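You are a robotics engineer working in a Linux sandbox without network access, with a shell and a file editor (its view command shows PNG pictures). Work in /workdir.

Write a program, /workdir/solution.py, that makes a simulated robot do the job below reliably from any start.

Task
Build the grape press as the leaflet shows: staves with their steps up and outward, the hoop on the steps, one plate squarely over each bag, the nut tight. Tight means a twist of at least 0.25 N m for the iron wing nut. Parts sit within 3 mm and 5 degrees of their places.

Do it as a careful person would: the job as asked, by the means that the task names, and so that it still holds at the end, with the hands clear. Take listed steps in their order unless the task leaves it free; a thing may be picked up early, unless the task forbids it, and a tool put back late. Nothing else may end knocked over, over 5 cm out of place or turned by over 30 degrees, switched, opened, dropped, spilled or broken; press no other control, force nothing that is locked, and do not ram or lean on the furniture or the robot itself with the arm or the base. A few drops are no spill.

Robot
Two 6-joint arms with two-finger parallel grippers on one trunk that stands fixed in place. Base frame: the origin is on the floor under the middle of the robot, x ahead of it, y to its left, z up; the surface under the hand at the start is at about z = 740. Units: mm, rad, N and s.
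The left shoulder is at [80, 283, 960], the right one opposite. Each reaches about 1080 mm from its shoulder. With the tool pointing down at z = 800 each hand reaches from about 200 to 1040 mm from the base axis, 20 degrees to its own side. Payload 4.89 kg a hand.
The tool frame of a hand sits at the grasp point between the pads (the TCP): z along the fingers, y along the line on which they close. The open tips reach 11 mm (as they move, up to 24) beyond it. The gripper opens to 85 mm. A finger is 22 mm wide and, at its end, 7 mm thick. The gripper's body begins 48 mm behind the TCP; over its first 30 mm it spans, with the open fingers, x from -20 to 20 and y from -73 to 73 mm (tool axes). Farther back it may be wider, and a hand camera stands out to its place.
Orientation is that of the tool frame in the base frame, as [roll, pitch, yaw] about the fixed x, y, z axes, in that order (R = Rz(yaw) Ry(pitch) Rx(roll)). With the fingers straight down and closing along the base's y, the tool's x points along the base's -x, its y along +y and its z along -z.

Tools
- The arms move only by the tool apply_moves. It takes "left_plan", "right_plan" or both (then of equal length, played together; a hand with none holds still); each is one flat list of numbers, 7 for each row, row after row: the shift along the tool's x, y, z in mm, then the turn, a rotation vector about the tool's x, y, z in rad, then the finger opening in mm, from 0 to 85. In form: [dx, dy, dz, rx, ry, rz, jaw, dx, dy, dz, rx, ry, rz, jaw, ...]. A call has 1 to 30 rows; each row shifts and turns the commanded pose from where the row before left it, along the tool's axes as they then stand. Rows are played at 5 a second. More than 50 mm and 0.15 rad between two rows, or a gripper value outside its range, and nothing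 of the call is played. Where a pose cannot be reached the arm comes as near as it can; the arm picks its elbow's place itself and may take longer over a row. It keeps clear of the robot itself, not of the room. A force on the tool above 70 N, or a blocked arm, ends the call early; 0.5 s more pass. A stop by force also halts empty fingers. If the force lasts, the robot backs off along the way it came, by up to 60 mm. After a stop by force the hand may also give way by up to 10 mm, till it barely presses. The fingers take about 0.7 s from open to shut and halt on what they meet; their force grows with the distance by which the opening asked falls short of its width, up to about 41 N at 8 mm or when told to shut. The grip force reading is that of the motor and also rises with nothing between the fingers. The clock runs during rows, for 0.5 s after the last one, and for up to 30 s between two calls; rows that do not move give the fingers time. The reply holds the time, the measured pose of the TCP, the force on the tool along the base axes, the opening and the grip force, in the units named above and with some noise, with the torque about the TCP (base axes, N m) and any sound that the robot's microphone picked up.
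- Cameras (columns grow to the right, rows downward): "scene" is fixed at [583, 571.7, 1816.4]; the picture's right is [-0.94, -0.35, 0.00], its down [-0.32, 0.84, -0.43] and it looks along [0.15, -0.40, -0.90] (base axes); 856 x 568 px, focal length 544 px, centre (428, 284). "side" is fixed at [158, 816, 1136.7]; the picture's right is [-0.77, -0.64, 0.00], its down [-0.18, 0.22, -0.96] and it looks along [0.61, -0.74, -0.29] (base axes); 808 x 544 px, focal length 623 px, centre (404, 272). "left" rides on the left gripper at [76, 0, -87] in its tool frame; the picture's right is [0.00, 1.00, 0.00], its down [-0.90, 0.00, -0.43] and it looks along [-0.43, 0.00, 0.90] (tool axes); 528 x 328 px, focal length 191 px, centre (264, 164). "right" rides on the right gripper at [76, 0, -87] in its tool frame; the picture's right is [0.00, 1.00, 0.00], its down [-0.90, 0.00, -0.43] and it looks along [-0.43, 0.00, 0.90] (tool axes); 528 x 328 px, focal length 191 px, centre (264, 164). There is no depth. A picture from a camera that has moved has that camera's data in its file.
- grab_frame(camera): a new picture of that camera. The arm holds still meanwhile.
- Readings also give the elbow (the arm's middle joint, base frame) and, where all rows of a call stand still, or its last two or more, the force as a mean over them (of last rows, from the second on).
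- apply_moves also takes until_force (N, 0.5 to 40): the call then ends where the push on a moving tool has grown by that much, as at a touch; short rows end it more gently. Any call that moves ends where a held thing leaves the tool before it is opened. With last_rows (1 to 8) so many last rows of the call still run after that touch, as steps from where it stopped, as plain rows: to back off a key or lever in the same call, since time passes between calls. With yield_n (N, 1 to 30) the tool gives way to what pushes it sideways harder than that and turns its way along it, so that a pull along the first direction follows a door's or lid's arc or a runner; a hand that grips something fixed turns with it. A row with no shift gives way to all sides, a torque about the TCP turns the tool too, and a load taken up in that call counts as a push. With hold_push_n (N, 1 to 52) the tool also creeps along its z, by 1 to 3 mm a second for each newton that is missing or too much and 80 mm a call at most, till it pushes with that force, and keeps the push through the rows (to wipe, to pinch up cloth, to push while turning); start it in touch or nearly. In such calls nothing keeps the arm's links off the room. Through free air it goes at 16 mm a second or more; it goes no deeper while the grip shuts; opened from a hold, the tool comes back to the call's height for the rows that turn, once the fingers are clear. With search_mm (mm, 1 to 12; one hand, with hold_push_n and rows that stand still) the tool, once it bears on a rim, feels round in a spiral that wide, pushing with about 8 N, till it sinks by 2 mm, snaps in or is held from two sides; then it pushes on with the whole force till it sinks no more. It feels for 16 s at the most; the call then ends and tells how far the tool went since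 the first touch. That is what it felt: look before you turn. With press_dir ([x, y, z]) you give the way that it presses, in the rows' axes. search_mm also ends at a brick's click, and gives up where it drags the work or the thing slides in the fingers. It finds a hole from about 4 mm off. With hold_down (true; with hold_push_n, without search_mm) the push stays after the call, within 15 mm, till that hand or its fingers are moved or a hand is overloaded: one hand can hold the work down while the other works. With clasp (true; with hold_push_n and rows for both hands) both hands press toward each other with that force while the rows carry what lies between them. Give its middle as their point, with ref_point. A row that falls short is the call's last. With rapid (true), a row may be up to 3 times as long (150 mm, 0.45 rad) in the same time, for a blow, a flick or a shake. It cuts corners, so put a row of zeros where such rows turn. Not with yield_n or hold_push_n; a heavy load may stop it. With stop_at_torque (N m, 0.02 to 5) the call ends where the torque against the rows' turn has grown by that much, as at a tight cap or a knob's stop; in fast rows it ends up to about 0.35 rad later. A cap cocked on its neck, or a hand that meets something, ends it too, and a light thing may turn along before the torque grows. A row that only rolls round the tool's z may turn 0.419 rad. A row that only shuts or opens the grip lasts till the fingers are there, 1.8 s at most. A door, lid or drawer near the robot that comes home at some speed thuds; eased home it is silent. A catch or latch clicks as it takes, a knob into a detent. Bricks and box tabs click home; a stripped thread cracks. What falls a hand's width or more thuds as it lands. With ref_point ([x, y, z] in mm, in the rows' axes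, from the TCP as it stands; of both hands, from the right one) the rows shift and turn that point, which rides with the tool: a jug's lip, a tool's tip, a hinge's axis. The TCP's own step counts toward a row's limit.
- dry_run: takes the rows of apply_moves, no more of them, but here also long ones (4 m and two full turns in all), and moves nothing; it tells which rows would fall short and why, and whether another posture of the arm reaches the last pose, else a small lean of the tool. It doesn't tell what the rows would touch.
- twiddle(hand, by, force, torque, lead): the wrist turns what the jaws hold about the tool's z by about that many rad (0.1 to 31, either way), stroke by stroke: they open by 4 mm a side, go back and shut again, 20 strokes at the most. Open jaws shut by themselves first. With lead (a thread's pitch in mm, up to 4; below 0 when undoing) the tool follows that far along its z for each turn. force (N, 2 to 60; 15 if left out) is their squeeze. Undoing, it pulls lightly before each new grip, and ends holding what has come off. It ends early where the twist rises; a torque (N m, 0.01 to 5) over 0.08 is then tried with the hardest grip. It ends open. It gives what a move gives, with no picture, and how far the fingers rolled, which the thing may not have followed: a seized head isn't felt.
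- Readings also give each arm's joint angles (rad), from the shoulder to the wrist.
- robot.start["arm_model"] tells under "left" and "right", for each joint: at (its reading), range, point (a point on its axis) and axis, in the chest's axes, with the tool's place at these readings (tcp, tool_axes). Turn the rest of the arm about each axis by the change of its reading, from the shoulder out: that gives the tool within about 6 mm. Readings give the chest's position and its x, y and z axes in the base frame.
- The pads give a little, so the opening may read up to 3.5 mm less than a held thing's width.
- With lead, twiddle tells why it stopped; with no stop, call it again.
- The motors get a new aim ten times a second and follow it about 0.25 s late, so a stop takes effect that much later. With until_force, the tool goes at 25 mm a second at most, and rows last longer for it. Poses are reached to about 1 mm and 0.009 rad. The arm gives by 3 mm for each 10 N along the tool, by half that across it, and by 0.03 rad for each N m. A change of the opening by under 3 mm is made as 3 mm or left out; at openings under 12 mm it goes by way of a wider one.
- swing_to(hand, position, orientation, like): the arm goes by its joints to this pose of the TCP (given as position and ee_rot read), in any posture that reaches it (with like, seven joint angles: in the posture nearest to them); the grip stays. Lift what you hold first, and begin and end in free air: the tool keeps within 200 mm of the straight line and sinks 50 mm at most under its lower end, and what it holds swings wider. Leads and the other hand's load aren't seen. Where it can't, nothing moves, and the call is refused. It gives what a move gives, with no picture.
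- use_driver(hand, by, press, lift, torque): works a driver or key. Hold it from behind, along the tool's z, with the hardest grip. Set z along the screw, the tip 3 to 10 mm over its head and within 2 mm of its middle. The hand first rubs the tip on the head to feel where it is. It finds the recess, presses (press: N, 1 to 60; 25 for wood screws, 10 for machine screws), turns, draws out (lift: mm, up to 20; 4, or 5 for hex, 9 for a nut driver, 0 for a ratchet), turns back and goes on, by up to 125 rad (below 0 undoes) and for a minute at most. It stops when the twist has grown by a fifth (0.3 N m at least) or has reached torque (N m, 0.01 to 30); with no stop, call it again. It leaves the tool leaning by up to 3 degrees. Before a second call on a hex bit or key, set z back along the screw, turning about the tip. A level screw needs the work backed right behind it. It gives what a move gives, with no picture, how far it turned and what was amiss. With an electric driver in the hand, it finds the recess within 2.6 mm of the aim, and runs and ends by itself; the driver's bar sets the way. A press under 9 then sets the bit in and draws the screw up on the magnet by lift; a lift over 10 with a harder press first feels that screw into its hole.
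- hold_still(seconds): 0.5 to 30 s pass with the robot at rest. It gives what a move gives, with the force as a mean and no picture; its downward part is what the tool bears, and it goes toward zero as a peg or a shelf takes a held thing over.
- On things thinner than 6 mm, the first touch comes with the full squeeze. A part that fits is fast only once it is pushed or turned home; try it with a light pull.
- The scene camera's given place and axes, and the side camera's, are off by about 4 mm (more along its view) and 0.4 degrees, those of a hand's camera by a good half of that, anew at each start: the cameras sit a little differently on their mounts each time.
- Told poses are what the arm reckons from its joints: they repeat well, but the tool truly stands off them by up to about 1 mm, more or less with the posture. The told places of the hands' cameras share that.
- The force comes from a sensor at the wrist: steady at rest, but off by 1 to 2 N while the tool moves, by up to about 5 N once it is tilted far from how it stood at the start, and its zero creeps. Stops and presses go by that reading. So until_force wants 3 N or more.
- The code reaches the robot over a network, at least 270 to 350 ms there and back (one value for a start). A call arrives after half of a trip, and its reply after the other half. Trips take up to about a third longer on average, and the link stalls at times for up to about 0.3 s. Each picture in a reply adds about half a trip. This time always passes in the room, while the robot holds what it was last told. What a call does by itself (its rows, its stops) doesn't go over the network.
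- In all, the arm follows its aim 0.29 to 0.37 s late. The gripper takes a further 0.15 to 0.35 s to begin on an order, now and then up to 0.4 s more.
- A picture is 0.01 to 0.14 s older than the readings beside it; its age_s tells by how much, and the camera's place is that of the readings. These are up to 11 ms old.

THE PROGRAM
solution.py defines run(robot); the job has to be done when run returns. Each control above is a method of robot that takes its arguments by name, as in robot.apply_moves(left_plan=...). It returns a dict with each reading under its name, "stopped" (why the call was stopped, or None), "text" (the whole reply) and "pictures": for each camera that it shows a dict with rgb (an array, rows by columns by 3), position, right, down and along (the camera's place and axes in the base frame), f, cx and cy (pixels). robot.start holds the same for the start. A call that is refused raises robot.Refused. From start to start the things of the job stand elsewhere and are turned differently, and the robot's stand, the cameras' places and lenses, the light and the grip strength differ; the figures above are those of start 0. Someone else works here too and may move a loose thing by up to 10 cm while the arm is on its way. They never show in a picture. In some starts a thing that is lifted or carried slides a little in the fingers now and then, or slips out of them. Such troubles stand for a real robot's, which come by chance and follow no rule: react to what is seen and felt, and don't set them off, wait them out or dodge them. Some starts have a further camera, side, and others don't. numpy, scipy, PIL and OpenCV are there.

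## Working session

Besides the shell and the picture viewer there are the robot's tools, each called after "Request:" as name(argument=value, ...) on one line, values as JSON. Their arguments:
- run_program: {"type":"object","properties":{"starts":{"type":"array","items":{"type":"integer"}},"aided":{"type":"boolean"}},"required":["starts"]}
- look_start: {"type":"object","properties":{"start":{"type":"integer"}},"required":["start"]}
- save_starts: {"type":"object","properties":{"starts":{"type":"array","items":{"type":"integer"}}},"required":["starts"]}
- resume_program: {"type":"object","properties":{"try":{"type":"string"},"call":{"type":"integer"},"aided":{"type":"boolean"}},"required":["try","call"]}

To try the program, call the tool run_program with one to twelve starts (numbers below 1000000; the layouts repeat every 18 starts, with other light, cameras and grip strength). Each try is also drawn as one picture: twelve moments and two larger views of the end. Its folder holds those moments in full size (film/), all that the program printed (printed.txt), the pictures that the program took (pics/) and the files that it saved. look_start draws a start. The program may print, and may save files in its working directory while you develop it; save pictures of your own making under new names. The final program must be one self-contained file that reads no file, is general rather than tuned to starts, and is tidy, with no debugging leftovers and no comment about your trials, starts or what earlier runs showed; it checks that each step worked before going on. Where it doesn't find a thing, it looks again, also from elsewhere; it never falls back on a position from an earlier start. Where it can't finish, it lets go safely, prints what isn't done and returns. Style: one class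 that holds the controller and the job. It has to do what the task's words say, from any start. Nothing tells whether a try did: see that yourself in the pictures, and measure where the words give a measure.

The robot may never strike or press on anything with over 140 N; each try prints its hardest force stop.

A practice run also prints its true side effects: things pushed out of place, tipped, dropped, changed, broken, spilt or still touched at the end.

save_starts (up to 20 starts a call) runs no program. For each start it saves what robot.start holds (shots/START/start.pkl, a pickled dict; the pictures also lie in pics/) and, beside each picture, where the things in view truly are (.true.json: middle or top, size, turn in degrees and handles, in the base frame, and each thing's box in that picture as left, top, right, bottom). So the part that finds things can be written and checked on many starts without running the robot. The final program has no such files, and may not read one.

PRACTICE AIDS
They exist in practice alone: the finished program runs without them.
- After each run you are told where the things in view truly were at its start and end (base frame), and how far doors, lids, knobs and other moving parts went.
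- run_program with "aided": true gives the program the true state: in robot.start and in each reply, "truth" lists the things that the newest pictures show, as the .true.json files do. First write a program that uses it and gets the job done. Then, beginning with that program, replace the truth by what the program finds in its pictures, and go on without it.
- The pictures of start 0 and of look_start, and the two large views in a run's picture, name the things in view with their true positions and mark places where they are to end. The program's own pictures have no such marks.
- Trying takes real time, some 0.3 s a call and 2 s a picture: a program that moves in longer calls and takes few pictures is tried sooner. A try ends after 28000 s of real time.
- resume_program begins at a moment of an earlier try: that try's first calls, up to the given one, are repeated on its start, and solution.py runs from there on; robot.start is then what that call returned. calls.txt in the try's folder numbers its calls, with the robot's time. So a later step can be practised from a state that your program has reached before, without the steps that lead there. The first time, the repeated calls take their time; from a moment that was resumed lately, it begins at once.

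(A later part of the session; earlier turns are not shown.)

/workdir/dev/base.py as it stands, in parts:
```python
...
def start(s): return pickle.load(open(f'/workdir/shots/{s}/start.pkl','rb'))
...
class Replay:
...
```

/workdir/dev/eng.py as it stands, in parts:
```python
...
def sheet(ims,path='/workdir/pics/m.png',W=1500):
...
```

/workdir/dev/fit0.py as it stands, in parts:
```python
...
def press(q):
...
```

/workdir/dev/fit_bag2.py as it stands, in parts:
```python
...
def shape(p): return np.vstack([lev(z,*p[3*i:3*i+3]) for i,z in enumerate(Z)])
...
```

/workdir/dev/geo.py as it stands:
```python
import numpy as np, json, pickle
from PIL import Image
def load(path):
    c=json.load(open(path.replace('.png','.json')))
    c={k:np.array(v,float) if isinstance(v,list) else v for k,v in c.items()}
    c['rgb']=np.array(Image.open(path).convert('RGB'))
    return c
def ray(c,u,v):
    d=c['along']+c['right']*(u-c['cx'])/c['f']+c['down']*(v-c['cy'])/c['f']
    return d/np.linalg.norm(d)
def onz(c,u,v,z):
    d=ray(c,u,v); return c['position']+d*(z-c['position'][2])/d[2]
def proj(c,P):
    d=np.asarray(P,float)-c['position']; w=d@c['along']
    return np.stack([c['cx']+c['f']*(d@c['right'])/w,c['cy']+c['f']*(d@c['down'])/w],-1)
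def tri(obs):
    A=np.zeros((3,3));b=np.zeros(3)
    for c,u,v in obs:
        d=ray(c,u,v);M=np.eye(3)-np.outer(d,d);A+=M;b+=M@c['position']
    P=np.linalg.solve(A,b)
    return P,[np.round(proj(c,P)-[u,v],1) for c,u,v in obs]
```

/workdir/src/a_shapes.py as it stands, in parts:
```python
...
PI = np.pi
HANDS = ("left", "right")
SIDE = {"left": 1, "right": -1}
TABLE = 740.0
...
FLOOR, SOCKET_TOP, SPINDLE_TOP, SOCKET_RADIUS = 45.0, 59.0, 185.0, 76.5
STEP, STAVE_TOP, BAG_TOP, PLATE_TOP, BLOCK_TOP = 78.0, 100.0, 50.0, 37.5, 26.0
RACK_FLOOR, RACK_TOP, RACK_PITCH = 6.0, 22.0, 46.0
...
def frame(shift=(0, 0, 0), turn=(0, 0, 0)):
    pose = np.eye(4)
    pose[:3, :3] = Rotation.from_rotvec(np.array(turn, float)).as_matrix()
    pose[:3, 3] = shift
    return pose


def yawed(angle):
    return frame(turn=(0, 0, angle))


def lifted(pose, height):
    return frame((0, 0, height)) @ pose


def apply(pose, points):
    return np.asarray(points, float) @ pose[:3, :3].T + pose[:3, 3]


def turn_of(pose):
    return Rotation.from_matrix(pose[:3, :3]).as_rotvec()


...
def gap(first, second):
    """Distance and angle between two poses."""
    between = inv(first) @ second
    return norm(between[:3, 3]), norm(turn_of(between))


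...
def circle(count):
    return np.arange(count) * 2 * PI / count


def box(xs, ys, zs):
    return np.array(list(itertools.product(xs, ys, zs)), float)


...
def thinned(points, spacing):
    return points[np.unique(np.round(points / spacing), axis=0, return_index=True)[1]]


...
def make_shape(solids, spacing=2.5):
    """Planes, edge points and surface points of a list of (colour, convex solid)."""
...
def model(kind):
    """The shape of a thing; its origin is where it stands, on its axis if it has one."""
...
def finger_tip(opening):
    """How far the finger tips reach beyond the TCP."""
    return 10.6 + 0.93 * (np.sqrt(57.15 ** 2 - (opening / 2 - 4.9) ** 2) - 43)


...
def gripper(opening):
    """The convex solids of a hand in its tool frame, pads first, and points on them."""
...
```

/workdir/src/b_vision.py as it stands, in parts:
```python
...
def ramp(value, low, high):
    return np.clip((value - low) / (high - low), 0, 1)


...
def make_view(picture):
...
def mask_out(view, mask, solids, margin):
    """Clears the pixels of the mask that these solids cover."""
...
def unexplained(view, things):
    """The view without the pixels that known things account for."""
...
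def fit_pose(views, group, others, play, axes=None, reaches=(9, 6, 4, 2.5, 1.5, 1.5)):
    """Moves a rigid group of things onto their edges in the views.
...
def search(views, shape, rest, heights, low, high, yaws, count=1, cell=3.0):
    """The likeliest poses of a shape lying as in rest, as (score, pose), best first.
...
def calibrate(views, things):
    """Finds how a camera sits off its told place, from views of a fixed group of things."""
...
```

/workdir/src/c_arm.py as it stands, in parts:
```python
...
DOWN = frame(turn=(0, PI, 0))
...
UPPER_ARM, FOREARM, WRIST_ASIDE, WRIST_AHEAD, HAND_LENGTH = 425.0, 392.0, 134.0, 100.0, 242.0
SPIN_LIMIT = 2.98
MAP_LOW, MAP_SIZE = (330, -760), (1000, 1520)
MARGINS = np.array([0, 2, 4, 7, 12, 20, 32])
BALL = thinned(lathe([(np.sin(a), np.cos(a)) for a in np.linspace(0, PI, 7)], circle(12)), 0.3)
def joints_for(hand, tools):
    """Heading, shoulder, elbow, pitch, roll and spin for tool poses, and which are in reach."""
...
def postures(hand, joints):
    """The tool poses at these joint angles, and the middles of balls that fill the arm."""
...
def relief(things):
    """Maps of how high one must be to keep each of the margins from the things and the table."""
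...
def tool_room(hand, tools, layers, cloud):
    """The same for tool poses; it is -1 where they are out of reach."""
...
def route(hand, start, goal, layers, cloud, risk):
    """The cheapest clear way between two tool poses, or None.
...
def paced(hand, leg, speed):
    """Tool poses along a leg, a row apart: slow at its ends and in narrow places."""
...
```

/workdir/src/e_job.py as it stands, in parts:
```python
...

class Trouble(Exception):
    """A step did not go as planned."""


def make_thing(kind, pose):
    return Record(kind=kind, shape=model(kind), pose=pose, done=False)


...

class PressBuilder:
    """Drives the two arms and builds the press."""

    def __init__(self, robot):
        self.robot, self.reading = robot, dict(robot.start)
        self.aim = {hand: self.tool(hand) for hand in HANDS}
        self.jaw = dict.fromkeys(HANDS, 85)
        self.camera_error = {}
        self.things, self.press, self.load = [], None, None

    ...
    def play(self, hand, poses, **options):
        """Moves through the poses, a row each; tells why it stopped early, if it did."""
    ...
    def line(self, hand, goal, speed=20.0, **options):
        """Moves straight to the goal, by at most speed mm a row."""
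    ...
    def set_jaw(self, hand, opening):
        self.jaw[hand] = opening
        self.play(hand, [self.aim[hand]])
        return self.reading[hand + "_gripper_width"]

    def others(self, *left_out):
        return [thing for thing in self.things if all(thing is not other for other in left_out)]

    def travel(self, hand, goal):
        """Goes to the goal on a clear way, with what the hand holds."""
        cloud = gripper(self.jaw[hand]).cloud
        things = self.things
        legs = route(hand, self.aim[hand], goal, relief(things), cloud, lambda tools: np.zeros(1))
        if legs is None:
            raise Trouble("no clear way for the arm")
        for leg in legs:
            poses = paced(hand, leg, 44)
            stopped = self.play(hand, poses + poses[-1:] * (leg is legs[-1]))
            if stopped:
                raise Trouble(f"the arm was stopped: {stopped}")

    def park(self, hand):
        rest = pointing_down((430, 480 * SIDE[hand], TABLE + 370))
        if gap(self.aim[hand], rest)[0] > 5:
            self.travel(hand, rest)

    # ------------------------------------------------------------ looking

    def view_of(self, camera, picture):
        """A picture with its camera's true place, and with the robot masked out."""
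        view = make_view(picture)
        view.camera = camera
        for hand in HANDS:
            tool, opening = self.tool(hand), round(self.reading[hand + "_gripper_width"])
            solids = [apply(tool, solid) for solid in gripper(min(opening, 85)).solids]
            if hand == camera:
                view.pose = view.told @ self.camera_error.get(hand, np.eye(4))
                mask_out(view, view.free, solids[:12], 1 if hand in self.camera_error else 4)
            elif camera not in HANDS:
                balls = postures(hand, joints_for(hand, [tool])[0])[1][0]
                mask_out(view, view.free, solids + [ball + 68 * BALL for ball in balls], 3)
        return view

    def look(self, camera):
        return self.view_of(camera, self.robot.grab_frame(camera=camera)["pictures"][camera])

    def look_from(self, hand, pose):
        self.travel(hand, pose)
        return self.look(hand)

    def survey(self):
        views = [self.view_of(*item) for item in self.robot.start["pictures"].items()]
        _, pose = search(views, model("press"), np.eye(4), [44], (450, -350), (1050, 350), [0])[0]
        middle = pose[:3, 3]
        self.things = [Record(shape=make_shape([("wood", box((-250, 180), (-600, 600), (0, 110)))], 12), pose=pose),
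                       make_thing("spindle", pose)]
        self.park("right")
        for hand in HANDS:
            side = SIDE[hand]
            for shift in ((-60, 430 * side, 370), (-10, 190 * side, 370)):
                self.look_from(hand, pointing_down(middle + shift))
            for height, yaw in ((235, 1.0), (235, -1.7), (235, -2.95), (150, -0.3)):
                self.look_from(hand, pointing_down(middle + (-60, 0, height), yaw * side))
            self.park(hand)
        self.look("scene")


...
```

```bash
cd /workdir; cat > src/d_grips.py <<'EOF'


# ---------------------------------------------------------------- parts and their grips

PARTS = {
    "leaflet": Record(count=1, cuts=(4,), yaws=np.arange(-0.7, 0.71, 0.035)),
    "jug": Record(count=1, cuts=(40, 120), yaws=(0,)),
    "rack": Record(count=2, cuts=(19,), yaws=circle(120)[:60]),
    "block": Record(count=1, cuts=(10, 24), yaws=(0,), hover=62),
    "plate": Record(count=2, cuts=(11, 35), yaws=circle(48), hover=100),
    "bag": Record(count=2, cuts=(8, 42), yaws=circle(48), hover=24),
    "hoop": Record(count=1, cuts=(3, 13), yaws=circle(72)[:36], hover=32),
    "nut": Record(count=1, cuts=(10, 20), yaws=circle(48)[:24], hover=12),
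    "stave": Record(count=0, hover=24),
}


def make_thing(kind, pose):
    return Record(kind=kind, shape=model(kind), pose=pose, rack=None, place=None)


def pointing_down(position, yaw=0.0):
    return frame(position) @ yawed(yaw) @ DOWN


def pinches(width, opening, choices):
    """A family of grips of one width.

    A choice is the point under the finger tips, the yaw of the hand, its lean about
    the line on which the fingers close, and a cost.
    """
    poses = [pointing_down(np.add(point, (0, 0, 11 * abs(np.sin(lean)))), yaw)
             @ frame(turn=(0, lean, 0)) @ frame((0, 0, -finger_tip(width)))
             for point, yaw, lean, _ in choices]
    return Record(width=width, opening=opening, poses=np.array(poses),
                  costs=np.array([choice[3] for choice in choices]))


@lru_cache(None)
def grips(kind):
    """The families of grips for a kind of part, in the part's frame."""
    across, along, leans = (PI / 2, -PI / 2), (0, PI), np.radians(np.arange(-48, 49, 12))
    every = itertools.product
    if kind == "stave":
        return [pinches(8, 20, [((-3, 0, STEP + 2), yaw, lean, 3 * lean ** 2)
                                for yaw, lean in every(across, leans)]),
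                pinches(28, 40, [((0, 0, 72), yaw, lean, 2 + 2 * lean ** 2)
                                 for yaw, lean in every(along, leans)])]
    if kind == "bag":
        return [pinches(43, 55, [((39.7, aside, 17), yaw, lean,
                                  (lean - 0.2) ** 2 + (aside / 14) ** 2 + np.sin(yaw) * lean * aside / 10)
                                 for yaw, lean, aside in every(across, leans, range(-24, 25, 4))])]
    if kind == "hoop":
        return [pinches(5, 24, [((0, 95.5 * end, 2), yaw, lean, 3 * lean ** 2 + (np.sin(yaw) * end < 0) / 2)
                                for end, yaw, lean in every((1, -1), across, leans[1:-1])])]
    if kind == "plate":
        return [pinches(16, 27, [((34.2, aside, 16), yaw, lean, 2 * lean ** 2 + (aside / 40) ** 2)
                                 for yaw, lean, aside in every(across, leans, range(-27, 28, 9))])]
    if kind == "block":
        return [pinches(39, 52, [((0, 0, 13.5), yaw, lean, 3 * lean ** 2)
                                 for yaw, lean in every(circle(12), leans)])]
    return [pinches(32, 46, [((0, 0, 3), yaw, lean, 3 * lean ** 2)
                             for yaw, lean in every(across, leans)])]


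def places(kind):
    """Where the parts of a kind go, in the press's frame; each place lists its equal poses."""
    plate_rest = FLOOR + BAG_TOP
    if kind == "stave":
        angles = sorted(circle(12) - 11 * PI / 12, key=abs)
        return [[yawed(angle) @ frame((SOCKET_RADIUS, 0, FLOOR))] for angle in angles]
    if kind in ("bag", "plate"):
        return [[frame((0, 0, FLOOR if kind == "bag" else plate_rest), (0, 0, yaw))]
                for yaw in (0, PI)]
    height, yaws = {"hoop": (FLOOR + STEP, (0, PI)), "block": (plate_rest + PLATE_TOP, circle(12)),
                    "nut": (SPINDLE_TOP - 3, circle(12))}[kind]
    return [[frame((0, 0, height), (0, 0, yaw)) for yaw in yaws]]


def grip_costs(hand, family, pose, layers, rise, chosen=None):
    """What it costs to have each grip on a part at that pose, and to come and go from there."""
    costs = np.where(True if chosen is None else chosen, np.zeros(len(family.poses)), np.inf)
    tools, cloud = pose @ family.poses, gripper(family.opening).cloud
    stations = [tools, lifted(tools, rise), tools @ frame((0, 0, -BACK_OFF)),
                lifted(tools, rise / 2), tools @ frame((0, 0, -BACK_OFF / 2))]
    for station in stations[:3]:
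        joints, fine = joints_for(hand, station)
        costs += np.where(fine, 0.3 * ramp(joints[:, 2], 0.45, 0.17), np.inf)
    least = np.full(len(costs), MARGINS[-1])
    for station in stations:
        left = np.isfinite(costs) & (least > 0)
        if left.any():
            least[left] = np.minimum(least[left], tool_room(hand, station[left], layers, cloud))
    return costs + np.where(least > 0, 2 / np.maximum(least, 1), np.inf)
EOF
sed -i 's/^SPIN_LIMIT = 2.98/SPIN_LIMIT, BACK_OFF = 2.98, 50.0/' src/c_arm.py
python - <<'EOF'
s=open('/workdir/src/e_job.py').read()
a=s.index("def make_thing");b=s.index("class PressBuilder")
s=s[:a]+s[b:]
s=s.replace('''        self.camera_error = {}
''','''        self.camera_error, self.table = {}, None
        self.mount = {hand: inv(self.tool(hand)) @ make_view(robot.start["pictures"][hand]).told
                      for hand in HANDS}
''')
a=s.index("    def travel(");b=s.index("    def park(")
s=s[:a]+'''    def travel(self, hand, goal):
        """Goes to the goal on a clear way, with what the hand holds."""
        load = self.load if self.load and self.load.hand == hand else None
        cloud = gripper(load.family.width if load else self.jaw[hand]).cloud
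        if load:
            cloud = np.vstack([cloud, apply(load.offset, thinned(load.thing.shape.cloud, 4))])

        def risk(tools):
            if not load:
                return np.zeros(1)
            middles = (tools @ load.offset)[:, :3] @ (*load.thing.shape.middle, 1)
            beyond = (middles[:, :2] @ self.table[:, :2].T + self.table[:, 2]).max(axis=1)
            return 2 * ramp(beyond, -20, 20) + ramp(middles[:, 2] - TABLE, 100, 400)

        layers = relief(self.others(load.thing) if load else self.things)
        legs = route(hand, self.aim[hand], goal, layers, cloud, risk)
        if legs is None:
            raise Trouble("there is no clear way for the arm")
        for leg in legs:
            poses = paced(hand, leg, 36 if load else 45)
            stopped = self.play(hand, poses + poses[-1:] * (leg is legs[-1]))
            if stopped:
                raise Trouble(f"the arm was stopped: {stopped}")

'''+s[b:]
a=s.index("    def view_of(");b=s.index("    def look(")
s=s[:a]+'''    def view_of(self, camera, picture):
        """A picture with its camera's true place, and with the robot masked out."""
        view = make_view(picture)
        view.camera = camera
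        for hand in HANDS:
            solids = gripper(int(np.clip(self.reading[hand + "_gripper_width"], 0, 85))).solids
            if hand == camera:
                view.tool = view.told @ inv(self.mount[hand])
                view.pose = view.told @ self.camera_error.get(hand, np.eye(4))
                mask_out(view, view.free, [apply(view.tool, solid) for solid in solids[:12]],
                         2 if hand in self.camera_error else 5)
            else:
                tool = self.tool(hand)
                balls = postures(hand, joints_for(hand, [tool])[0])[1][0]
                mask_out(view, view.free, [apply(tool, solid) for solid in solids]
                         + [ball + 68 * BALL for ball in balls], 3)
        return view

'''+s[b:]
a=s.index("    def survey(")
s=s[:a]+'''    def find(self, kind, views, low, high):
        """Adds the things of a kind that the views show, and tells how many it found."""
        part, found = PARTS[kind], []
        rest = [unexplained(view, self.things) for view in views]
        for score, pose in search(rest, model(kind), np.eye(4), part.cuts, low, high, part.yaws,
                                  part.count + 2):
            hand = "left" if pose[1, 3] > self.press.pose[1, 3] else "right"
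            near = [view for view in views if view.camera == hand]
            for turn in (0, PI) if kind == "rack" and score > 0.5 else (0,):
                group = [make_thing(kind, pose @ yawed(turn))]
                for slot in range(6) if kind == "rack" and score > 0.5 else ():
                    group.append(make_thing(
                        "stave", group[0].pose @ frame(((slot - 2.5) * RACK_PITCH, 0, RACK_FLOOR))))
                    group[-1].rack = group[0]
                share, _ = fit_pose(near, group, self.things,
                                    (8, 8, 0, 0, 0, 0.15 * (len(part.yaws) > 1)))
                found.append((score + share, group))
        taken = []
        for merit, group in sorted(found, key=lambda item: -item[0]):
            if (merit > 0.9 and len(taken) < part.count
                    and all(gap(group[0].pose, pose)[0] > 30 for pose in taken)):
                taken.append(group[0].pose)
                self.things += group
        return len(taken)

    def survey(self):
        """Finds the press, calibrates both hand cameras on it, and finds all other things."""
        views = [self.view_of(*item) for item in self.robot.start["pictures"].items()]
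        _, pose = search(views, model("press"), np.eye(4), [44], (450, -350), (1050, 350), [0])[0]
        middle = pose[:3, 3]
        clutter = make_shape([("wood", box((-250, 180), (-600, 600), (0, 110)))], 12)
        fixed = [make_thing("press", pose), make_thing("spindle", pose)]
        self.press, self.things = fixed[0], fixed + [Record(shape=clutter, pose=pose)]
        views = [view for view in views if view.camera not in HANDS]
        self.park("right")
        for hand in HANDS:
            side = SIDE[hand]
            poses = [pointing_down(middle + (ahead, aside * side, height), yaw * side)
                     for ahead, aside, height, yaw in SURVEY_POSES]
            own = [self.look_from(hand, pose) for pose in poses]
            self.camera_error[hand] = calibrate(own, fixed)
            views += own
            self.park(hand)
        views.append(self.look("scene"))
        self.things = fixed
        for kind, part in PARTS.items():
            if part.count:
                self.find(kind, views, middle[:2] - (230, 640), middle[:2] + (520, 640))
        feet = np.vstack([apply(thing.pose, thing.shape.cloud)[:, :2] for thing in self.things])
        self.table = ConvexHull(feet).equations

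    def confirm(self, view, thing):
        """Corrects a resting thing's pose from a close view; tells whether it is there."""
        group = [thing]
        if thing.rack:
            group = [thing.rack] + [other for other in self.things if other.rack is thing.rack]
        before = [member.pose for member in group]
        turn = 0 if thing.kind == "block" else 0.06
        share, seen = fit_pose([view], group, self.others(*group), (4, 4, 0, 0, 0, turn))
        if thing.rack:
            share, seen = fit_pose([view], [thing], self.others(thing), [0] * 6, reaches=[1.5])
        print("confirm", thing.kind, round(share, 2), round(seen), np.round(gap(before[0], group[0].pose), 3))
        if share < 0.45:
            for member, pose in zip(group, before):
                member.pose = pose
        return share >= 0.45

    # ------------------------------------------------------------ picking and placing

    def transfer(self, thing, goals, rise):
        """The cheapest way to take a thing to one of the goals with one grip, or None."""
        layers, best = relief(self.others(thing)), None
        for hand, family in itertools.product(HANDS, grips(thing.kind)):
            taking = family.costs + grip_costs(hand, family, thing.pose, layers, 25)
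            for goal in goals if np.isfinite(taking).any() else ():
                costs = taking + grip_costs(hand, family, goal, layers, rise, np.isfinite(taking))
                turns = (joints_for(hand, thing.pose @ family.poses)[0]
                         - joints_for(hand, goal @ family.poses)[0])[:, 5]
                costs += 0.05 * np.abs(turns) + 0.3 * (SIDE[hand] * (thing.pose - goal)[1, 3] < 0)
                if costs.min() < (best.cost if best else np.inf):
                    best = Record(thing=thing, hand=hand, family=family, goal=goal, rise=rise,
                                  grip=family.poses[costs.argmin()], cost=costs.min())
        return best

    def pick(self, move):
        hand, thing, back = move.hand, move.thing, frame((0, 0, -BACK_OFF))
        self.park(HANDS[hand == "left"])
        self.jaw[hand] = move.family.opening
        if not self.confirm(self.look_from(hand, thing.pose @ move.grip @ back), thing):
            raise Trouble(f"the {thing.kind} is not where it was")
        tool = thing.pose @ move.grip
        self.line(hand, tool @ back @ frame((0, 0, 8)))
        if self.line(hand, tool, until_force=8):
            raise Trouble(f"the fingers met something on the way to the {thing.kind}")
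        width = self.set_jaw(hand, 0)
        if not -5 < width - move.family.width < 3:
            raise Trouble(f"the fingers did not close on the {thing.kind}")
        move.offset = inv(self.tool(hand)) @ thing.pose
        move.offset[1, 3] = inv(move.grip)[1, 3]
        self.load, thing.rack = move, None
        self.line(hand, lifted(self.aim[hand], 25), 10)

    def inspect_load(self, view):
        """Corrects how the held thing sits between the pads."""
        load = self.load
        thing = load.thing
        thing.pose = view.tool @ load.offset
        pads = view.tool @ frame((0, 0, finger_tip(load.family.width) - 8))
        share, seen = fit_pose([view], [thing], self.others(thing), (3, 0.3, 2, 0.004, 0.04, 0.01),
                               pads)
        change = inv(view.tool @ load.offset @ inv(pads) @ pads) @ thing.pose
        d = inv(pads) @ thing.pose @ inv(load.offset) @ inv(view.tool) @ pads
        print("inspect", thing.kind, round(share, 2), round(seen), d[:3, 3], np.degrees(turn_of(d)))
        if share > 0.4:
            load.offset = inv(view.tool) @ thing.pose

    def press_shift(self, view):
        """How far the press is seen to stand from where it is known to be."""
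        group = [make_thing(thing.kind, thing.pose) for thing in self.things[:2]]
        share, seen = fit_pose([view], group, self.things[2:], (1.5, 1.5, 0, 0, 0, 0),
                               reaches=(3, 2, 1.5))
        print("press", round(share, 2), round(seen), (group[0].pose - self.press.pose)[:2, 3])
        return group[0].pose @ inv(self.press.pose)

    def seat(self):
        load = self.load
        hand = load.hand
        self.travel(hand, lifted(load.goal, load.rise) @ inv(load.offset))
        for attempt in range(3):
            view = self.look(hand)
            self.inspect_load(view)
            goal = self.press_shift(view) @ load.goal
            tool = goal @ inv(load.offset)
            self.line(hand, lifted(tool, load.rise - 2))
            self.line(hand, lifted(tool, -4), until_force=6)
            height = (self.tool(hand) - tool)[2, 3]
            print("seat height", round(height, 2))
            if height < 3:
                load.thing.pose = goal
                return
            self.line(hand, lifted(tool, load.rise))
        raise Trouble(f"the {load.thing.kind} does not go into its place")

    def release(self):
        load, self.load = self.load, None
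        self.set_jaw(load.hand, load.family.opening)
        self.line(load.hand, self.aim[load.hand] @ frame((0, 0, -BACK_OFF)))

    def install(self, kind, goals):
        goals = [self.press.pose @ goal for goal in goals]
        loose = [thing for thing in self.things if thing.kind == kind and thing.place is None]
        moves = [self.transfer(thing, goals, PARTS[kind].hover) for thing in loose]
        move = min(filter(None, moves), key=lambda move: move.cost)
        g = move.grip
        print("MOVE", kind, move.hand, move.thing.pose[:3, 3], move.goal[:3, 3], "w", move.family.width,
              "grip", g[:3, 3], g[:3, 2], "cam", g[:3, 0], "cost", round(move.cost, 2))
        self.pick(move)
        self.seat()
        self.release()
        move.thing.place = move.goal
        self.confirm(self.look(move.hand), move.thing)

    def build(self):
        self.survey()
        for kind in ("bag", "stave", "hoop", "plate", "block"):
            for goals in places(kind):
                self.install(kind, goals)


def run(robot):
    PressBuilder(robot).build()
'''
s=s.replace('''class Trouble(Exception):''','''# Where a hand looks from: ahead of the press, to its own side, over the table, and its yaw.
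SURVEY_POSES = ((-60, 430, 370, 0), (-10, 190, 370, 0), (-60, 0, 235, 1.0), (-60, 0, 235, -1.7),
                (-60, 0, 235, -2.95), (-60, 0, 150, -0.3))


class Trouble(Exception):''')
open('/workdir/src/e_job.py','w').write(s)
EOF
cat >> dev/base.py <<'EOF'
def world(run):
    f=f'/workdir/dev/cache_{run}.pkl'
    r=Replay(run);b=PressBuilder(r)
    if os.path.exists(f): restore(b,pickle.load(open(f,'rb')));return b
    pics=[(n,kw['camera']) for n,(name,kw,d) in enumerate(r.L) if name=='grab_frame']
    def look(c):
        n,cc=pics.pop(0);assert cc==c;b.reading.update(r.L[n-1][2]);return b.view_of(c,r.L[n][2]['pictures'][c])
    b.travel=lambda *a:None;b.look=look;b.survey();del b.travel,b.look
    pickle.dump(snapshot(b),open(f,'wb'));return b
exec(open('/workdir/dev/snap.py').read())
EOF
cat > dev/snap.py <<'EOF'

import pickle as _pk, io as _io
KINDS_=('press','spindle','stave','rack','bag','hoop','plate','block','nut','leaflet','jug')
def snapshot(b):
    ids={id(model(k)):k for k in KINDS_}
    class P(_pk.Pickler):
        def persistent_id(s,o): return ids.get(id(o))
    f=_io.BytesIO();d={k:v for k,v in vars(b).items() if k!='robot' and not callable(v)}
    d['reading']={k:v for k,v in d['reading'].items() if k!='pictures'}
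    P(f).dump(d);return f.getvalue()
def restore(b,data):
    class U(_pk.Unpickler):
        def persistent_load(s,k): return model(k)
    vars(b).update(U(_io.BytesIO(data)).load())
EOF
cd dev; cat > t_plan.py <<'EOF'
exec(open('base.py').read())
for run in sorted(glob.glob('../runs/00[78]_*'))[int(sys.argv[1]):int(sys.argv[2])]:
    run=run[8:];t0=time.time();b=world(run);print(run,[t.kind for t in b.things if t.kind!='stave'],len(b.things),f'{time.time()-t0:.0f}s')
    for kind in ("bag", "stave", "hoop", "plate", "block","nut"):
        for goals in places(kind):
            t0=time.time();goals=[b.press.pose@g for g in goals]
            loose=[t for t in b.things if t.kind==kind and t.place is None]
            moves=[b.transfer(t,goals,PARTS[kind].hover) for t in loose]
            if not any(moves):
                print('  NONE',kind,loose[0].pose[:2,3]);loose[0].pose=loose[0].place=goals[0];continue
            m=min(filter(None,moves),key=lambda m:m.cost);g=m.grip
            if kind!='stave' or m.cost>1.5: print('  ',kind,m.hand,m.thing.pose[:2,3].round(),m.goal[:2,3].round(),'w',m.family.width,g[:3,3].round(),g[:3,2],'cam',g[:3,0],f'{m.cost:.2f} {time.time()-t0:.1f}s')
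            m.thing.pose=m.thing.place=m.goal;m.thing.rack=None
EOF
(python t_plan.py 4 9 > /tmp/b.txt 2>&1 ) & cd /workdir/dev; python t_plan.py 0 4; wait; cat /tmp/b.txt
```

```text
007_start0 ['press', 'spindle', 'leaflet', 'jug', 'rack', 'rack', 'block', 'plate', 'plate', 'bag', 'bag', 'hoop', 'nut'] 25 22s
   bag right [ 615. -398.] [751.  -0.] w 43 [ 40. -29.  41.] [-0.    0.41 -0.91] cam [-0.    0.91  0.41] 3.55 0.5s
   bag left [626. 299.] [751.  -0.] w 43 [40. 29. 41.] [-0.   -0.41 -0.91] cam [-0.   -0.91  0.41] 3.55 0.2s
   hoop left [768. 418.] [751.  -0.] w 5 [  0. 100.  27.] [-0.   -0.21 -0.98] cam [-0.   -0.98  0.21] 1.67 0.1s
  NONE plate [1017.44 -187.81]
  NONE plate [ 865.8  -356.68]
   block right [1054. -372.] [751.  -0.] w 39 [-9.  0. 38.] [ 0.41  0.   -0.91] cam [-0.91  0.   -0.41] 0.86 0.2s
   nut right [ 849. -518.] [751.  -0.] w 32 [-0. -0. 26.] [ 0.  0. -1.] cam [-0. -1. -0.] 0.67 0.2s
008_start1 ['press', 'spindle', 'leaflet', 'jug', 'rack', 'rack', 'block', 'plate', 'plate', 'bag', 'bag', 'hoop', 'nut'] 25 22s
   bag left [629. 208.] [799. 100.] w 43 [40. 29. 41.] [-0.   -0.59 -0.81] cam [-0.   -0.81  0.59] 3.60 0.4s
   bag left [ 601. -191.] [799. 100.] w 43 [ 40. -24.  40.] [-0.    0.21 -0.98] cam [-0.    0.98  0.21] 4.12 0.2s
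  NONE stave [978.82 195.99]
   hoop left [852. 478.] [799. 100.] w 5 [   0. -100.   27.] [-0.    0.21 -0.98] cam [-0.    0.98  0.21] 1.67 0.1s
  NONE plate [ 737.32 -223.4 ]
  NONE plate [ 898.28 -213.54]
   block right [977. -28.] [799. 100.] w 39 [-8. -4. 38.] [ 0.35  0.2  -0.91] cam [-0.79 -0.46 -0.41] 0.87 0.1s
   nut right [ 704. -335.] [799. 100.] w 32 [-0.  5. 28.] [ 0.   -0.21 -0.98] cam [-0.    0.98 -0.21] 0.81 0.1s
008_start11 ['press', 'spindle', 'leaflet', 'jug', 'rack', 'rack', 'block', 'plate', 'plate', 'bag', 'bag', 'nut'] 24 21s
   bag left [633. 272.] [799. -52.] w 43 [40. 29. 41.] [-0.   -0.41 -0.91] cam [-0.   -0.91  0.41] 3.55 0.4s
   bag right [ 651. -411.] [799. -52.] w 43 [ 40. -29.  41.] [-0.    0.41 -0.91] cam [-0.    0.91  0.41] 3.62 0.2s
008_start16 ['press', 'spindle', 'leaflet', 'jug', 'rack', 'rack', 'block', 'plate', 'plate', 'bag', 'bag', 'hoop', 'nut'] 25 22s
   bag right [ 466. -458.] [649.   1.] w 43 [ 40. -29.  41.] [-0.    0.41 -0.91] cam [-0.    0.91  0.41] 3.59 0.5s
   bag left [465. 246.] [649.   1.] w 43 [40. 29. 41.] [-0.   -0.41 -0.91] cam [-0.   -0.91  0.41] 3.65 0.2s
   hoop left [704. 445.] [649.   1.] w 5 [   0. -100.   27.] [-0.    0.21 -0.98] cam [-0.    0.98  0.21] 1.44 0.2s
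  NONE plate [ 502.41 -283.97]
  NONE plate [ 898.5 -377.9]
   block right [967. -39.] [649.   1.] w 39 [-4. -8. 38.] [ 0.2   0.35 -0.91] cam [-0.46 -0.79 -0.41] 0.87 0.4s
   nut right [ 717. -364.] [649.   1.] w 32 [-0. -0. 26.] [ 0.  0. -1.] cam [-0. -1. -0.] 0.67 0.2s
008_start2 ['press', 'spindle', 'leaflet', 'jug', 'rack', 'rack', 'block', 'plate', 'plate', 'bag', 'bag', 'hoop', 'nut'] 25 20s
   bag right [ 462. -245.] [649.  99.] w 43 [ 40. -29.  41.] [-0.    0.41 -0.91] cam [-0.    0.91  0.41] 3.57 0.4s
   bag left [446. 132.] [649.  99.] w 43 [40. 29. 41.] [-0.   -0.59 -0.81] cam [-0.   -0.81  0.59] 3.78 0.2s
   hoop left [729. 470.] [649.  99.] w 5 [   0. -100.   27.] [-0.    0.21 -0.98] cam [-0.    0.98  0.21] 1.44 0.1s
  NONE plate [ 696.7  -220.34]
  NONE plate [900.2  -17.23]
   block right [ 876. -232.] [649.  99.] w 39 [-0.  0. 35.] [ 0.  0. -1.] cam [-1.  0. -0.] 0.34 0.6s
   nut right [ 669. -416.] [649.  99.] w 32 [-0. -0. 26.] [ 0.  0. -1.] cam [-0. -1. -0.] 0.67 0.2s
008_start5 ['press', 'spindle', 'leaflet', 'jug', 'rack', 'rack', 'block', 'plate', 'plate', 'bag', 'bag', 'hoop', 'nut'] 25 23s
   bag left [874.  14.] [650.  -0.] w 43 [ 40. -29.  41.] [-0.    0.41 -0.91] cam [-0.    0.91  0.41] 3.63 0.4s
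   bag right [ 483. -314.] [650.  -0.] w 43 [ 40. -29.  41.] [-0.    0.59 -0.81] cam [-0.    0.81  0.59] 3.87 0.2s
   hoop left [703. 343.] [650.  -0.] w 5 [   0. -100.   27.] [-0.    0.21 -0.98] cam [-0.    0.98  0.21] 1.68 0.1s
  NONE plate [ 571.35 -315.22]
  NONE plate [ 699.58 -290.27]
   block right [ 895. -130.] [650.  -0.] w 39 [-0.  0. 35.] [ 0.  0. -1.] cam [-1.  0. -0.] 0.35 0.4s
   nut right [ 589. -486.] [650.  -0.] w 32 [-0.  0. 26.] [ 0. -0. -1.] cam [-0.  1. -0.] 0.68 0.2s
008_start6 ['press', 'spindle', 'leaflet', 'jug', 'rack', 'rack', 'block', 'plate', 'plate', 'bag', 'bag', 'hoop', 'nut'] 25 11s
   bag left [488. 351.] [651.  50.] w 43 [40. 24. 40.] [-0.   -0.21 -0.98] cam [-0.   -0.98  0.21] 3.58 0.4s
   bag right [823. -11.] [651.  50.] w 43 [40. 29. 41.] [-0.   -0.41 -0.91] cam [-0.   -0.91  0.41] 4.28 0.2s
   hoop left [713. 458.] [651.  50.] w 5 [   0. -100.   27.] [-0.    0.21 -0.98] cam [-0.    0.98  0.21] 1.69 0.1s
  NONE plate [ 586.85 -327.27]
  NONE plate [ 684.86 -280.78]
   block right [ 903. -316.] [651.  50.] w 39 [-0.  0. 35.] [ 0.  0. -1.] cam [-1.  0. -0.] 0.33 0.4s
   nut right [ 536. -437.] [651.  50.] w 32 [-0. -0. 26.] [ 0.  0. -1.] cam [-0. -1. -0.] 0.67 0.2s
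008_start9 ['press', 'spindle', 'leaflet', 'jug', 'rack', 'rack', 'block', 'plate', 'plate', 'bag', 'bag', 'hoop', 'nut'] 25 12s
   bag right [ 522. -378.] [699. -99.] w 43 [ 40. -29.  41.] [-0.    0.41 -0.91] cam [-0.    0.91  0.41] 3.56 0.4s
   bag left [614. 225.] [699. -99.] w 43 [ 40. -29.  41.] [-0.    0.59 -0.81] cam [-0.    0.81  0.59] 3.67 0.2s
   hoop left [807. 309.] [699. -99.] w 5 [   0. -100.   27.] [-0.    0.21 -0.98] cam [-0.    0.98  0.21] 1.79 0.1s
  NONE plate [ 630.32 -388.15]
  NONE plate [ 864.63 -503.33]
   block right [ 808. -355.] [699. -99.] w 39 [ 0.  0. 35.] [-0. -0. -1.] cam [ 0.5   0.87 -0.  ] 0.34 0.4s
   nut right [ 707. -542.] [699. -99.] w 32 [-0. -0. 26.] [ 0.  0. -1.] cam [-0. -1. -0.] 0.67 0.1sTraceback (most recent call last):
  File "/workdir/dev/t_plan.py", line 10, in <module>
    print('  NONE',kind,loose[0].pose[:2,3]);loose[0].pose=loose[0].place=goals[0];continue
                        ~~~~~^^^
IndexError: list index out of range
```

```bash
cd /workdir/dev; cat > t_clear.py <<'EOF'
exec(open('base.py').read())
from scipy.spatial import cKDTree
P=frame((0,0,0));sp=model('spindle').cloud;st=np.vstack([apply(g[0],model('stave').cloud) for g in places('stave')])
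T1=cKDTree(sp);T2=cKDTree(st);T3=cKDTree(model('press').cloud)
def row(part,pt,w,op,trees,leans):
    o=[]
    for lean in leans:
        g=pinches(w,op,[(pt,PI/2,np.radians(lean),0)]).poses[0];c=apply(part@g,gripper(op).cloud)
        o.append('/'.join(f'{t.query(c)[0].min():4.1f}' for t in trees))
    return '  '.join(o)
print('cam dir',pinches(16,24,[((0,0,0),PI/2,0,0)]).poses[0][:3,0])
L=range(-48,49,12);print(list(L))
for z in (16,24):
  for aside in (0,8,14,20,27): print('plate z',z,'aside',aside,row(frame((0,0,95)),(34.2,aside,z),16,24,(T1,T2),L))
for z in (17,28):
  for aside in (0,6,12,18,24): print('bag z',z,'aside',aside,row(frame((0,0,45)),(39.7,aside,z),43,52,(T1,T3),L))
EOF
python t_clear.py; python - <<'EOF'
exec(open('base.py').read())
b=world('008_start11')
for t in b.things:
    if t.kind!='stave':print(t.kind,t.pose[:2,3])
EOF
```

```text
cam dir [-0. -1. -0.]
[-48, -36, -24, -12, 0, 12, 24, 36, 48]
plate z 16 aside 0  5.5/ 0.4   2.6/ 0.5   0.3/ 0.7   0.5/ 1.1   0.2/ 2.4   0.6/ 0.9   0.9/ 0.6   2.6/ 0.9   5.5/ 0.6
plate z 16 aside 8  0.6/ 0.1   0.5/ 0.3   0.5/ 0.8   0.5/ 2.6   0.3/ 0.7   0.4/ 0.6   4.2/ 0.6   7.3/ 0.6   7.6/ 0.7
plate z 16 aside 14  0.7/ 0.4   0.3/ 0.8   0.6/ 1.1   0.3/ 2.1   0.2/ 0.9   1.8/ 0.6   8.0/ 0.5   8.5/ 0.6   8.7/ 0.3
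plate z 16 aside 20  0.7/ 0.5   0.5/ 1.3   0.1/ 2.6   0.6/ 1.5   0.9/ 0.2   5.7/ 0.5  10.4/ 0.6  11.1/ 0.4  12.0/ 0.1
plate z 16 aside 27  0.5/ 0.5   0.4/ 1.5   0.3/ 1.0   0.2/ 0.3   2.5/ 0.6  11.5/ 0.3  15.1/ 0.3  16.1/ 0.4  17.2/ 0.3
plate z 24 aside 0  5.5/ 0.6   2.7/ 0.8   0.3/ 2.8   0.4/ 4.6   0.3/ 5.6   0.4/ 4.6   0.7/ 2.8   2.7/ 0.8   5.5/ 0.5
plate z 24 aside 8  0.8/ 1.2   0.5/ 2.5   0.7/ 4.3   0.4/ 6.2   0.4/ 4.2   0.6/ 3.4   4.1/ 2.0   7.4/ 0.9   7.7/ 0.9
plate z 24 aside 14  0.9/ 1.0   0.5/ 3.0   0.5/ 5.7   0.6/ 5.5   0.6/ 3.0   1.6/ 1.7   7.9/ 1.0   8.1/ 1.0   8.7/ 0.4
plate z 24 aside 20  0.4/ 1.1   0.5/ 3.9   0.5/ 6.4   0.6/ 4.3   0.9/ 1.6   5.6/ 1.0  10.5/ 1.5  11.1/ 0.6  12.1/ 0.4
plate z 24 aside 27  0.4/ 1.4   0.3/ 5.0   0.3/ 4.7   0.3/ 3.1   3.6/ 0.4  11.5/ 1.1  15.1/ 0.5  16.0/ 0.4  17.3/ 0.3
bag z 17 aside 0  0.5/ 4.3   0.4/ 4.4   0.3/ 4.6   0.5/ 4.8   0.4/ 4.6   0.3/ 4.8   0.4/ 4.6   0.4/ 4.4   0.5/ 4.2
bag z 17 aside 6  0.3/ 5.0   0.2/ 5.4   0.4/ 5.0   0.3/ 4.9   0.3/ 4.6   0.2/ 5.5   0.5/ 5.3   0.4/ 5.1   0.6/ 4.9
bag z 17 aside 12  0.3/ 5.3   0.3/ 4.8   0.3/ 4.6   0.3/ 4.6   0.3/ 4.5   0.3/ 6.5   0.5/ 6.3   1.2/ 6.0   1.2/ 5.8
bag z 17 aside 18  0.2/ 4.2   0.2/ 4.4   0.4/ 4.4   0.1/ 4.5   0.7/ 4.5   1.2/ 7.5   3.1/ 7.6   4.4/ 7.3   5.7/ 6.8
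bag z 17 aside 24  0.2/ 4.9   0.4/ 5.0   0.2/ 4.9   0.3/ 4.9   0.7/ 4.9   6.3/ 4.9   8.0/ 5.0   9.4/ 5.3  11.0/ 6.0
bag z 28 aside 0  0.2/15.1   0.4/15.2   0.3/15.4   0.3/15.5   0.1/15.5   0.4/15.5   0.2/15.4   0.7/15.2   0.2/15.0
bag z 28 aside 6  0.3/15.3   0.5/15.6   0.4/15.5   0.2/15.6   0.0/15.5   0.3/15.8   0.6/15.6   0.4/15.5   0.6/15.2
bag z 28 aside 12  0.3/15.4   0.3/15.4   0.3/15.4   0.1/15.5   0.3/15.5   0.5/16.2   1.1/16.0   0.3/15.8   1.2/15.6
bag z 28 aside 18  0.3/15.0   0.1/15.2   0.2/15.4   0.3/15.4   0.6/15.5   0.7/16.7   3.2/16.5   4.2/16.3   5.7/16.1
bag z 28 aside 24  0.2/15.2   0.6/15.4   0.6/15.5   0.3/15.6   0.5/15.6   6.2/15.6   8.1/15.5   9.3/15.5  11.0/15.6
press [799.37 -51.55]
spindle [799.37 -51.55]
leaflet [1061.2   248.43]
jug [1287.95 -421.17]
rack [ 807.81 -246.94]
rack [782.9  111.52]
block [998.61 -78.64]
plate [ 906.65 -404.29]
plate [ 991.63 -437.48]
bag [ 650.54 -411.36]
bag [633.11 271.89]
nut [ 935.74 -573.1 ]
```

```bash
cd /workdir/dev; cat >> t_clear.py <<'EOF'
print()
def row2(part,pt,w,op,trees,leans):
    o=[]
    for lean in leans:
        g=pinches(w,op,[(pt,0,np.radians(lean),0)]).poses[0];c=apply(part@g,gripper(op).cloud)
        o.append('/'.join(f'{t.query(c)[0].min():4.1f}' for t in trees))
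    return '  '.join(o)
for z in (16,20,24,27):
  for x in (34.2,31): print('plate end z',z,x,row2(frame((0,0,95)),(x,0,z),79,85,(T1,T2),L))
for z in (20,23,26):
  for aside in (4,8,12,26): print('plate z',z,'aside',aside,row(frame((0,0,95)),(34.2,aside,z),16,21,(T1,T2),L))
EOF
python t_clear.py | tail -21; rm cache_008_start11.pkl; python - <<'EOF'
exec(open('base.py').read())
_s=search
def search(v,shape,*a):
    r=_s(v,shape,*a)
    if shape is model('hoop'):
        print([(round(x,2),p[:2,3]) for x,p in r]);sheet([cv2.resize((q.image*(.3+.7*q.free[...,None])).astype(np.uint8),None,fx=.8,fy=.8) for q in v[:6]])
    return r
b=world('008_start11')
EOF
```

```text
plate end z 16 34.2  0.6/ 0.2   2.6/ 3.3   1.1/ 3.4   1.9/ 2.1   7.3/ 0.4  20.7/ 0.5  34.5/ 0.1  42.3/ 0.2  43.4/ 0.3
plate end z 16 31  1.3/ 0.5   0.7/ 3.1   0.8/ 4.1   1.6/ 1.9   4.1/ 0.9  17.5/ 0.5  31.3/ 0.1  40.6/ 0.4  41.6/ 0.5
plate end z 20 34.2  1.4/ 0.5   2.6/ 5.0   0.9/ 3.9   1.5/ 3.1   7.3/ 0.4  20.7/ 0.4  34.5/ 0.1  42.3/ 0.3  43.3/ 0.3
plate end z 20 31  0.6/ 0.7   1.9/ 6.0   0.8/ 6.1   1.1/ 4.3   4.1/ 0.7  17.5/ 0.6  31.3/ 0.6  40.6/ 0.3  41.6/ 0.2
plate end z 24 34.2  1.3/ 0.3   2.7/ 5.0   1.4/ 3.9   1.6/ 3.1   7.2/ 0.4  21.2/ 0.7  35.1/ 0.2  42.3/ 0.3  43.3/ 0.4
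plate end z 24 31  0.3/ 2.6   2.3/ 7.2   0.3/ 6.1   1.3/ 5.3   4.0/ 1.9  18.1/ 0.9  31.9/ 0.4  40.6/ 0.5  41.6/ 0.4
plate end z 27 34.2  1.4/ 2.8   2.6/ 5.0   1.1/ 4.0   1.5/ 3.2   7.8/ 1.4  22.1/ 0.4  35.8/ 0.4  42.3/ 0.4  43.3/ 0.5
plate end z 27 31  1.6/ 3.9   2.4/ 7.2   2.0/ 6.1   2.1/ 5.3   4.9/ 2.3  19.1/ 1.7  32.7/ 0.7  40.6/ 0.3  41.6/ 0.4
plate z 20 aside 4  4.4/ 0.8   0.7/ 0.5   0.5/ 2.0   0.6/ 4.2   0.5/ 3.9   0.5/ 3.0   2.3/ 1.4   6.6/ 0.4   8.9/ 0.3
plate z 20 aside 8  1.8/ 0.4   0.7/ 0.5   0.6/ 3.0   0.7/ 5.2   0.5/ 3.3   0.5/ 2.5   5.2/ 1.2   9.0/ 0.8   9.1/ 0.8
plate z 20 aside 12  0.8/ 0.5   0.5/ 1.5   0.7/ 3.9   0.5/ 5.1   0.4/ 2.8   1.1/ 1.4   8.0/ 1.0   9.4/ 0.5   9.5/ 0.4
plate z 20 aside 26  0.5/ 0.8   0.1/ 4.1   0.4/ 4.4   1.1/ 2.4   4.1/ 1.0  11.4/ 1.3  15.3/ 0.4  16.1/ 0.4  17.3/ 0.4
plate z 23 aside 4  4.3/ 0.6   0.8/ 1.6   0.6/ 4.3   0.7/ 5.9   0.5/ 5.5   0.6/ 4.1   2.3/ 2.4   6.4/ 0.9   8.9/ 0.6
plate z 23 aside 8  1.5/ 0.5   1.0/ 2.0   0.7/ 5.1   0.5/ 7.0   0.2/ 4.5   0.3/ 3.3   5.2/ 1.5   9.0/ 0.8   9.1/ 0.5
plate z 23 aside 12  0.3/ 0.7   0.5/ 2.8   0.4/ 5.6   0.5/ 6.7   0.2/ 3.7   1.0/ 2.7   7.9/ 1.3   9.4/ 1.1   9.5/ 0.7
plate z 23 aside 26  0.5/ 1.4   0.4/ 5.8   0.4/ 5.8   0.8/ 3.7   4.1/ 2.2  11.4/ 2.1  15.3/ 0.3  16.1/ 0.4  17.3/ 0.4
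plate z 26 aside 4  4.3/ 1.0   1.0/ 3.4   0.7/ 5.8   0.6/ 7.6   0.4/ 7.2   0.5/ 6.0   2.3/ 4.6   6.4/ 1.9   8.9/ 0.7
plate z 26 aside 8  1.3/ 0.7   1.0/ 4.3   0.3/ 6.6   0.3/ 8.5   0.3/ 6.3   0.2/ 5.1   5.1/ 3.6   8.9/ 1.8   9.1/ 0.4
plate z 26 aside 12  0.3/ 1.4   0.6/ 5.1   0.4/ 7.4   0.7/ 8.2   0.4/ 5.4   1.1/ 4.1   7.9/ 2.6   9.3/ 2.1   9.5/ 0.3
plate z 26 aside 26  0.4/ 3.6   0.2/ 7.4   0.5/ 7.3   0.6/ 5.7   4.2/ 2.7  11.4/ 2.8  15.3/ 0.4  16.1/ 0.5  17.5/ 0.3
[(0.3, array([817., 315.])), (0.12, array([811., -27.])), (0.08, array([ 955., -657.]))]
```

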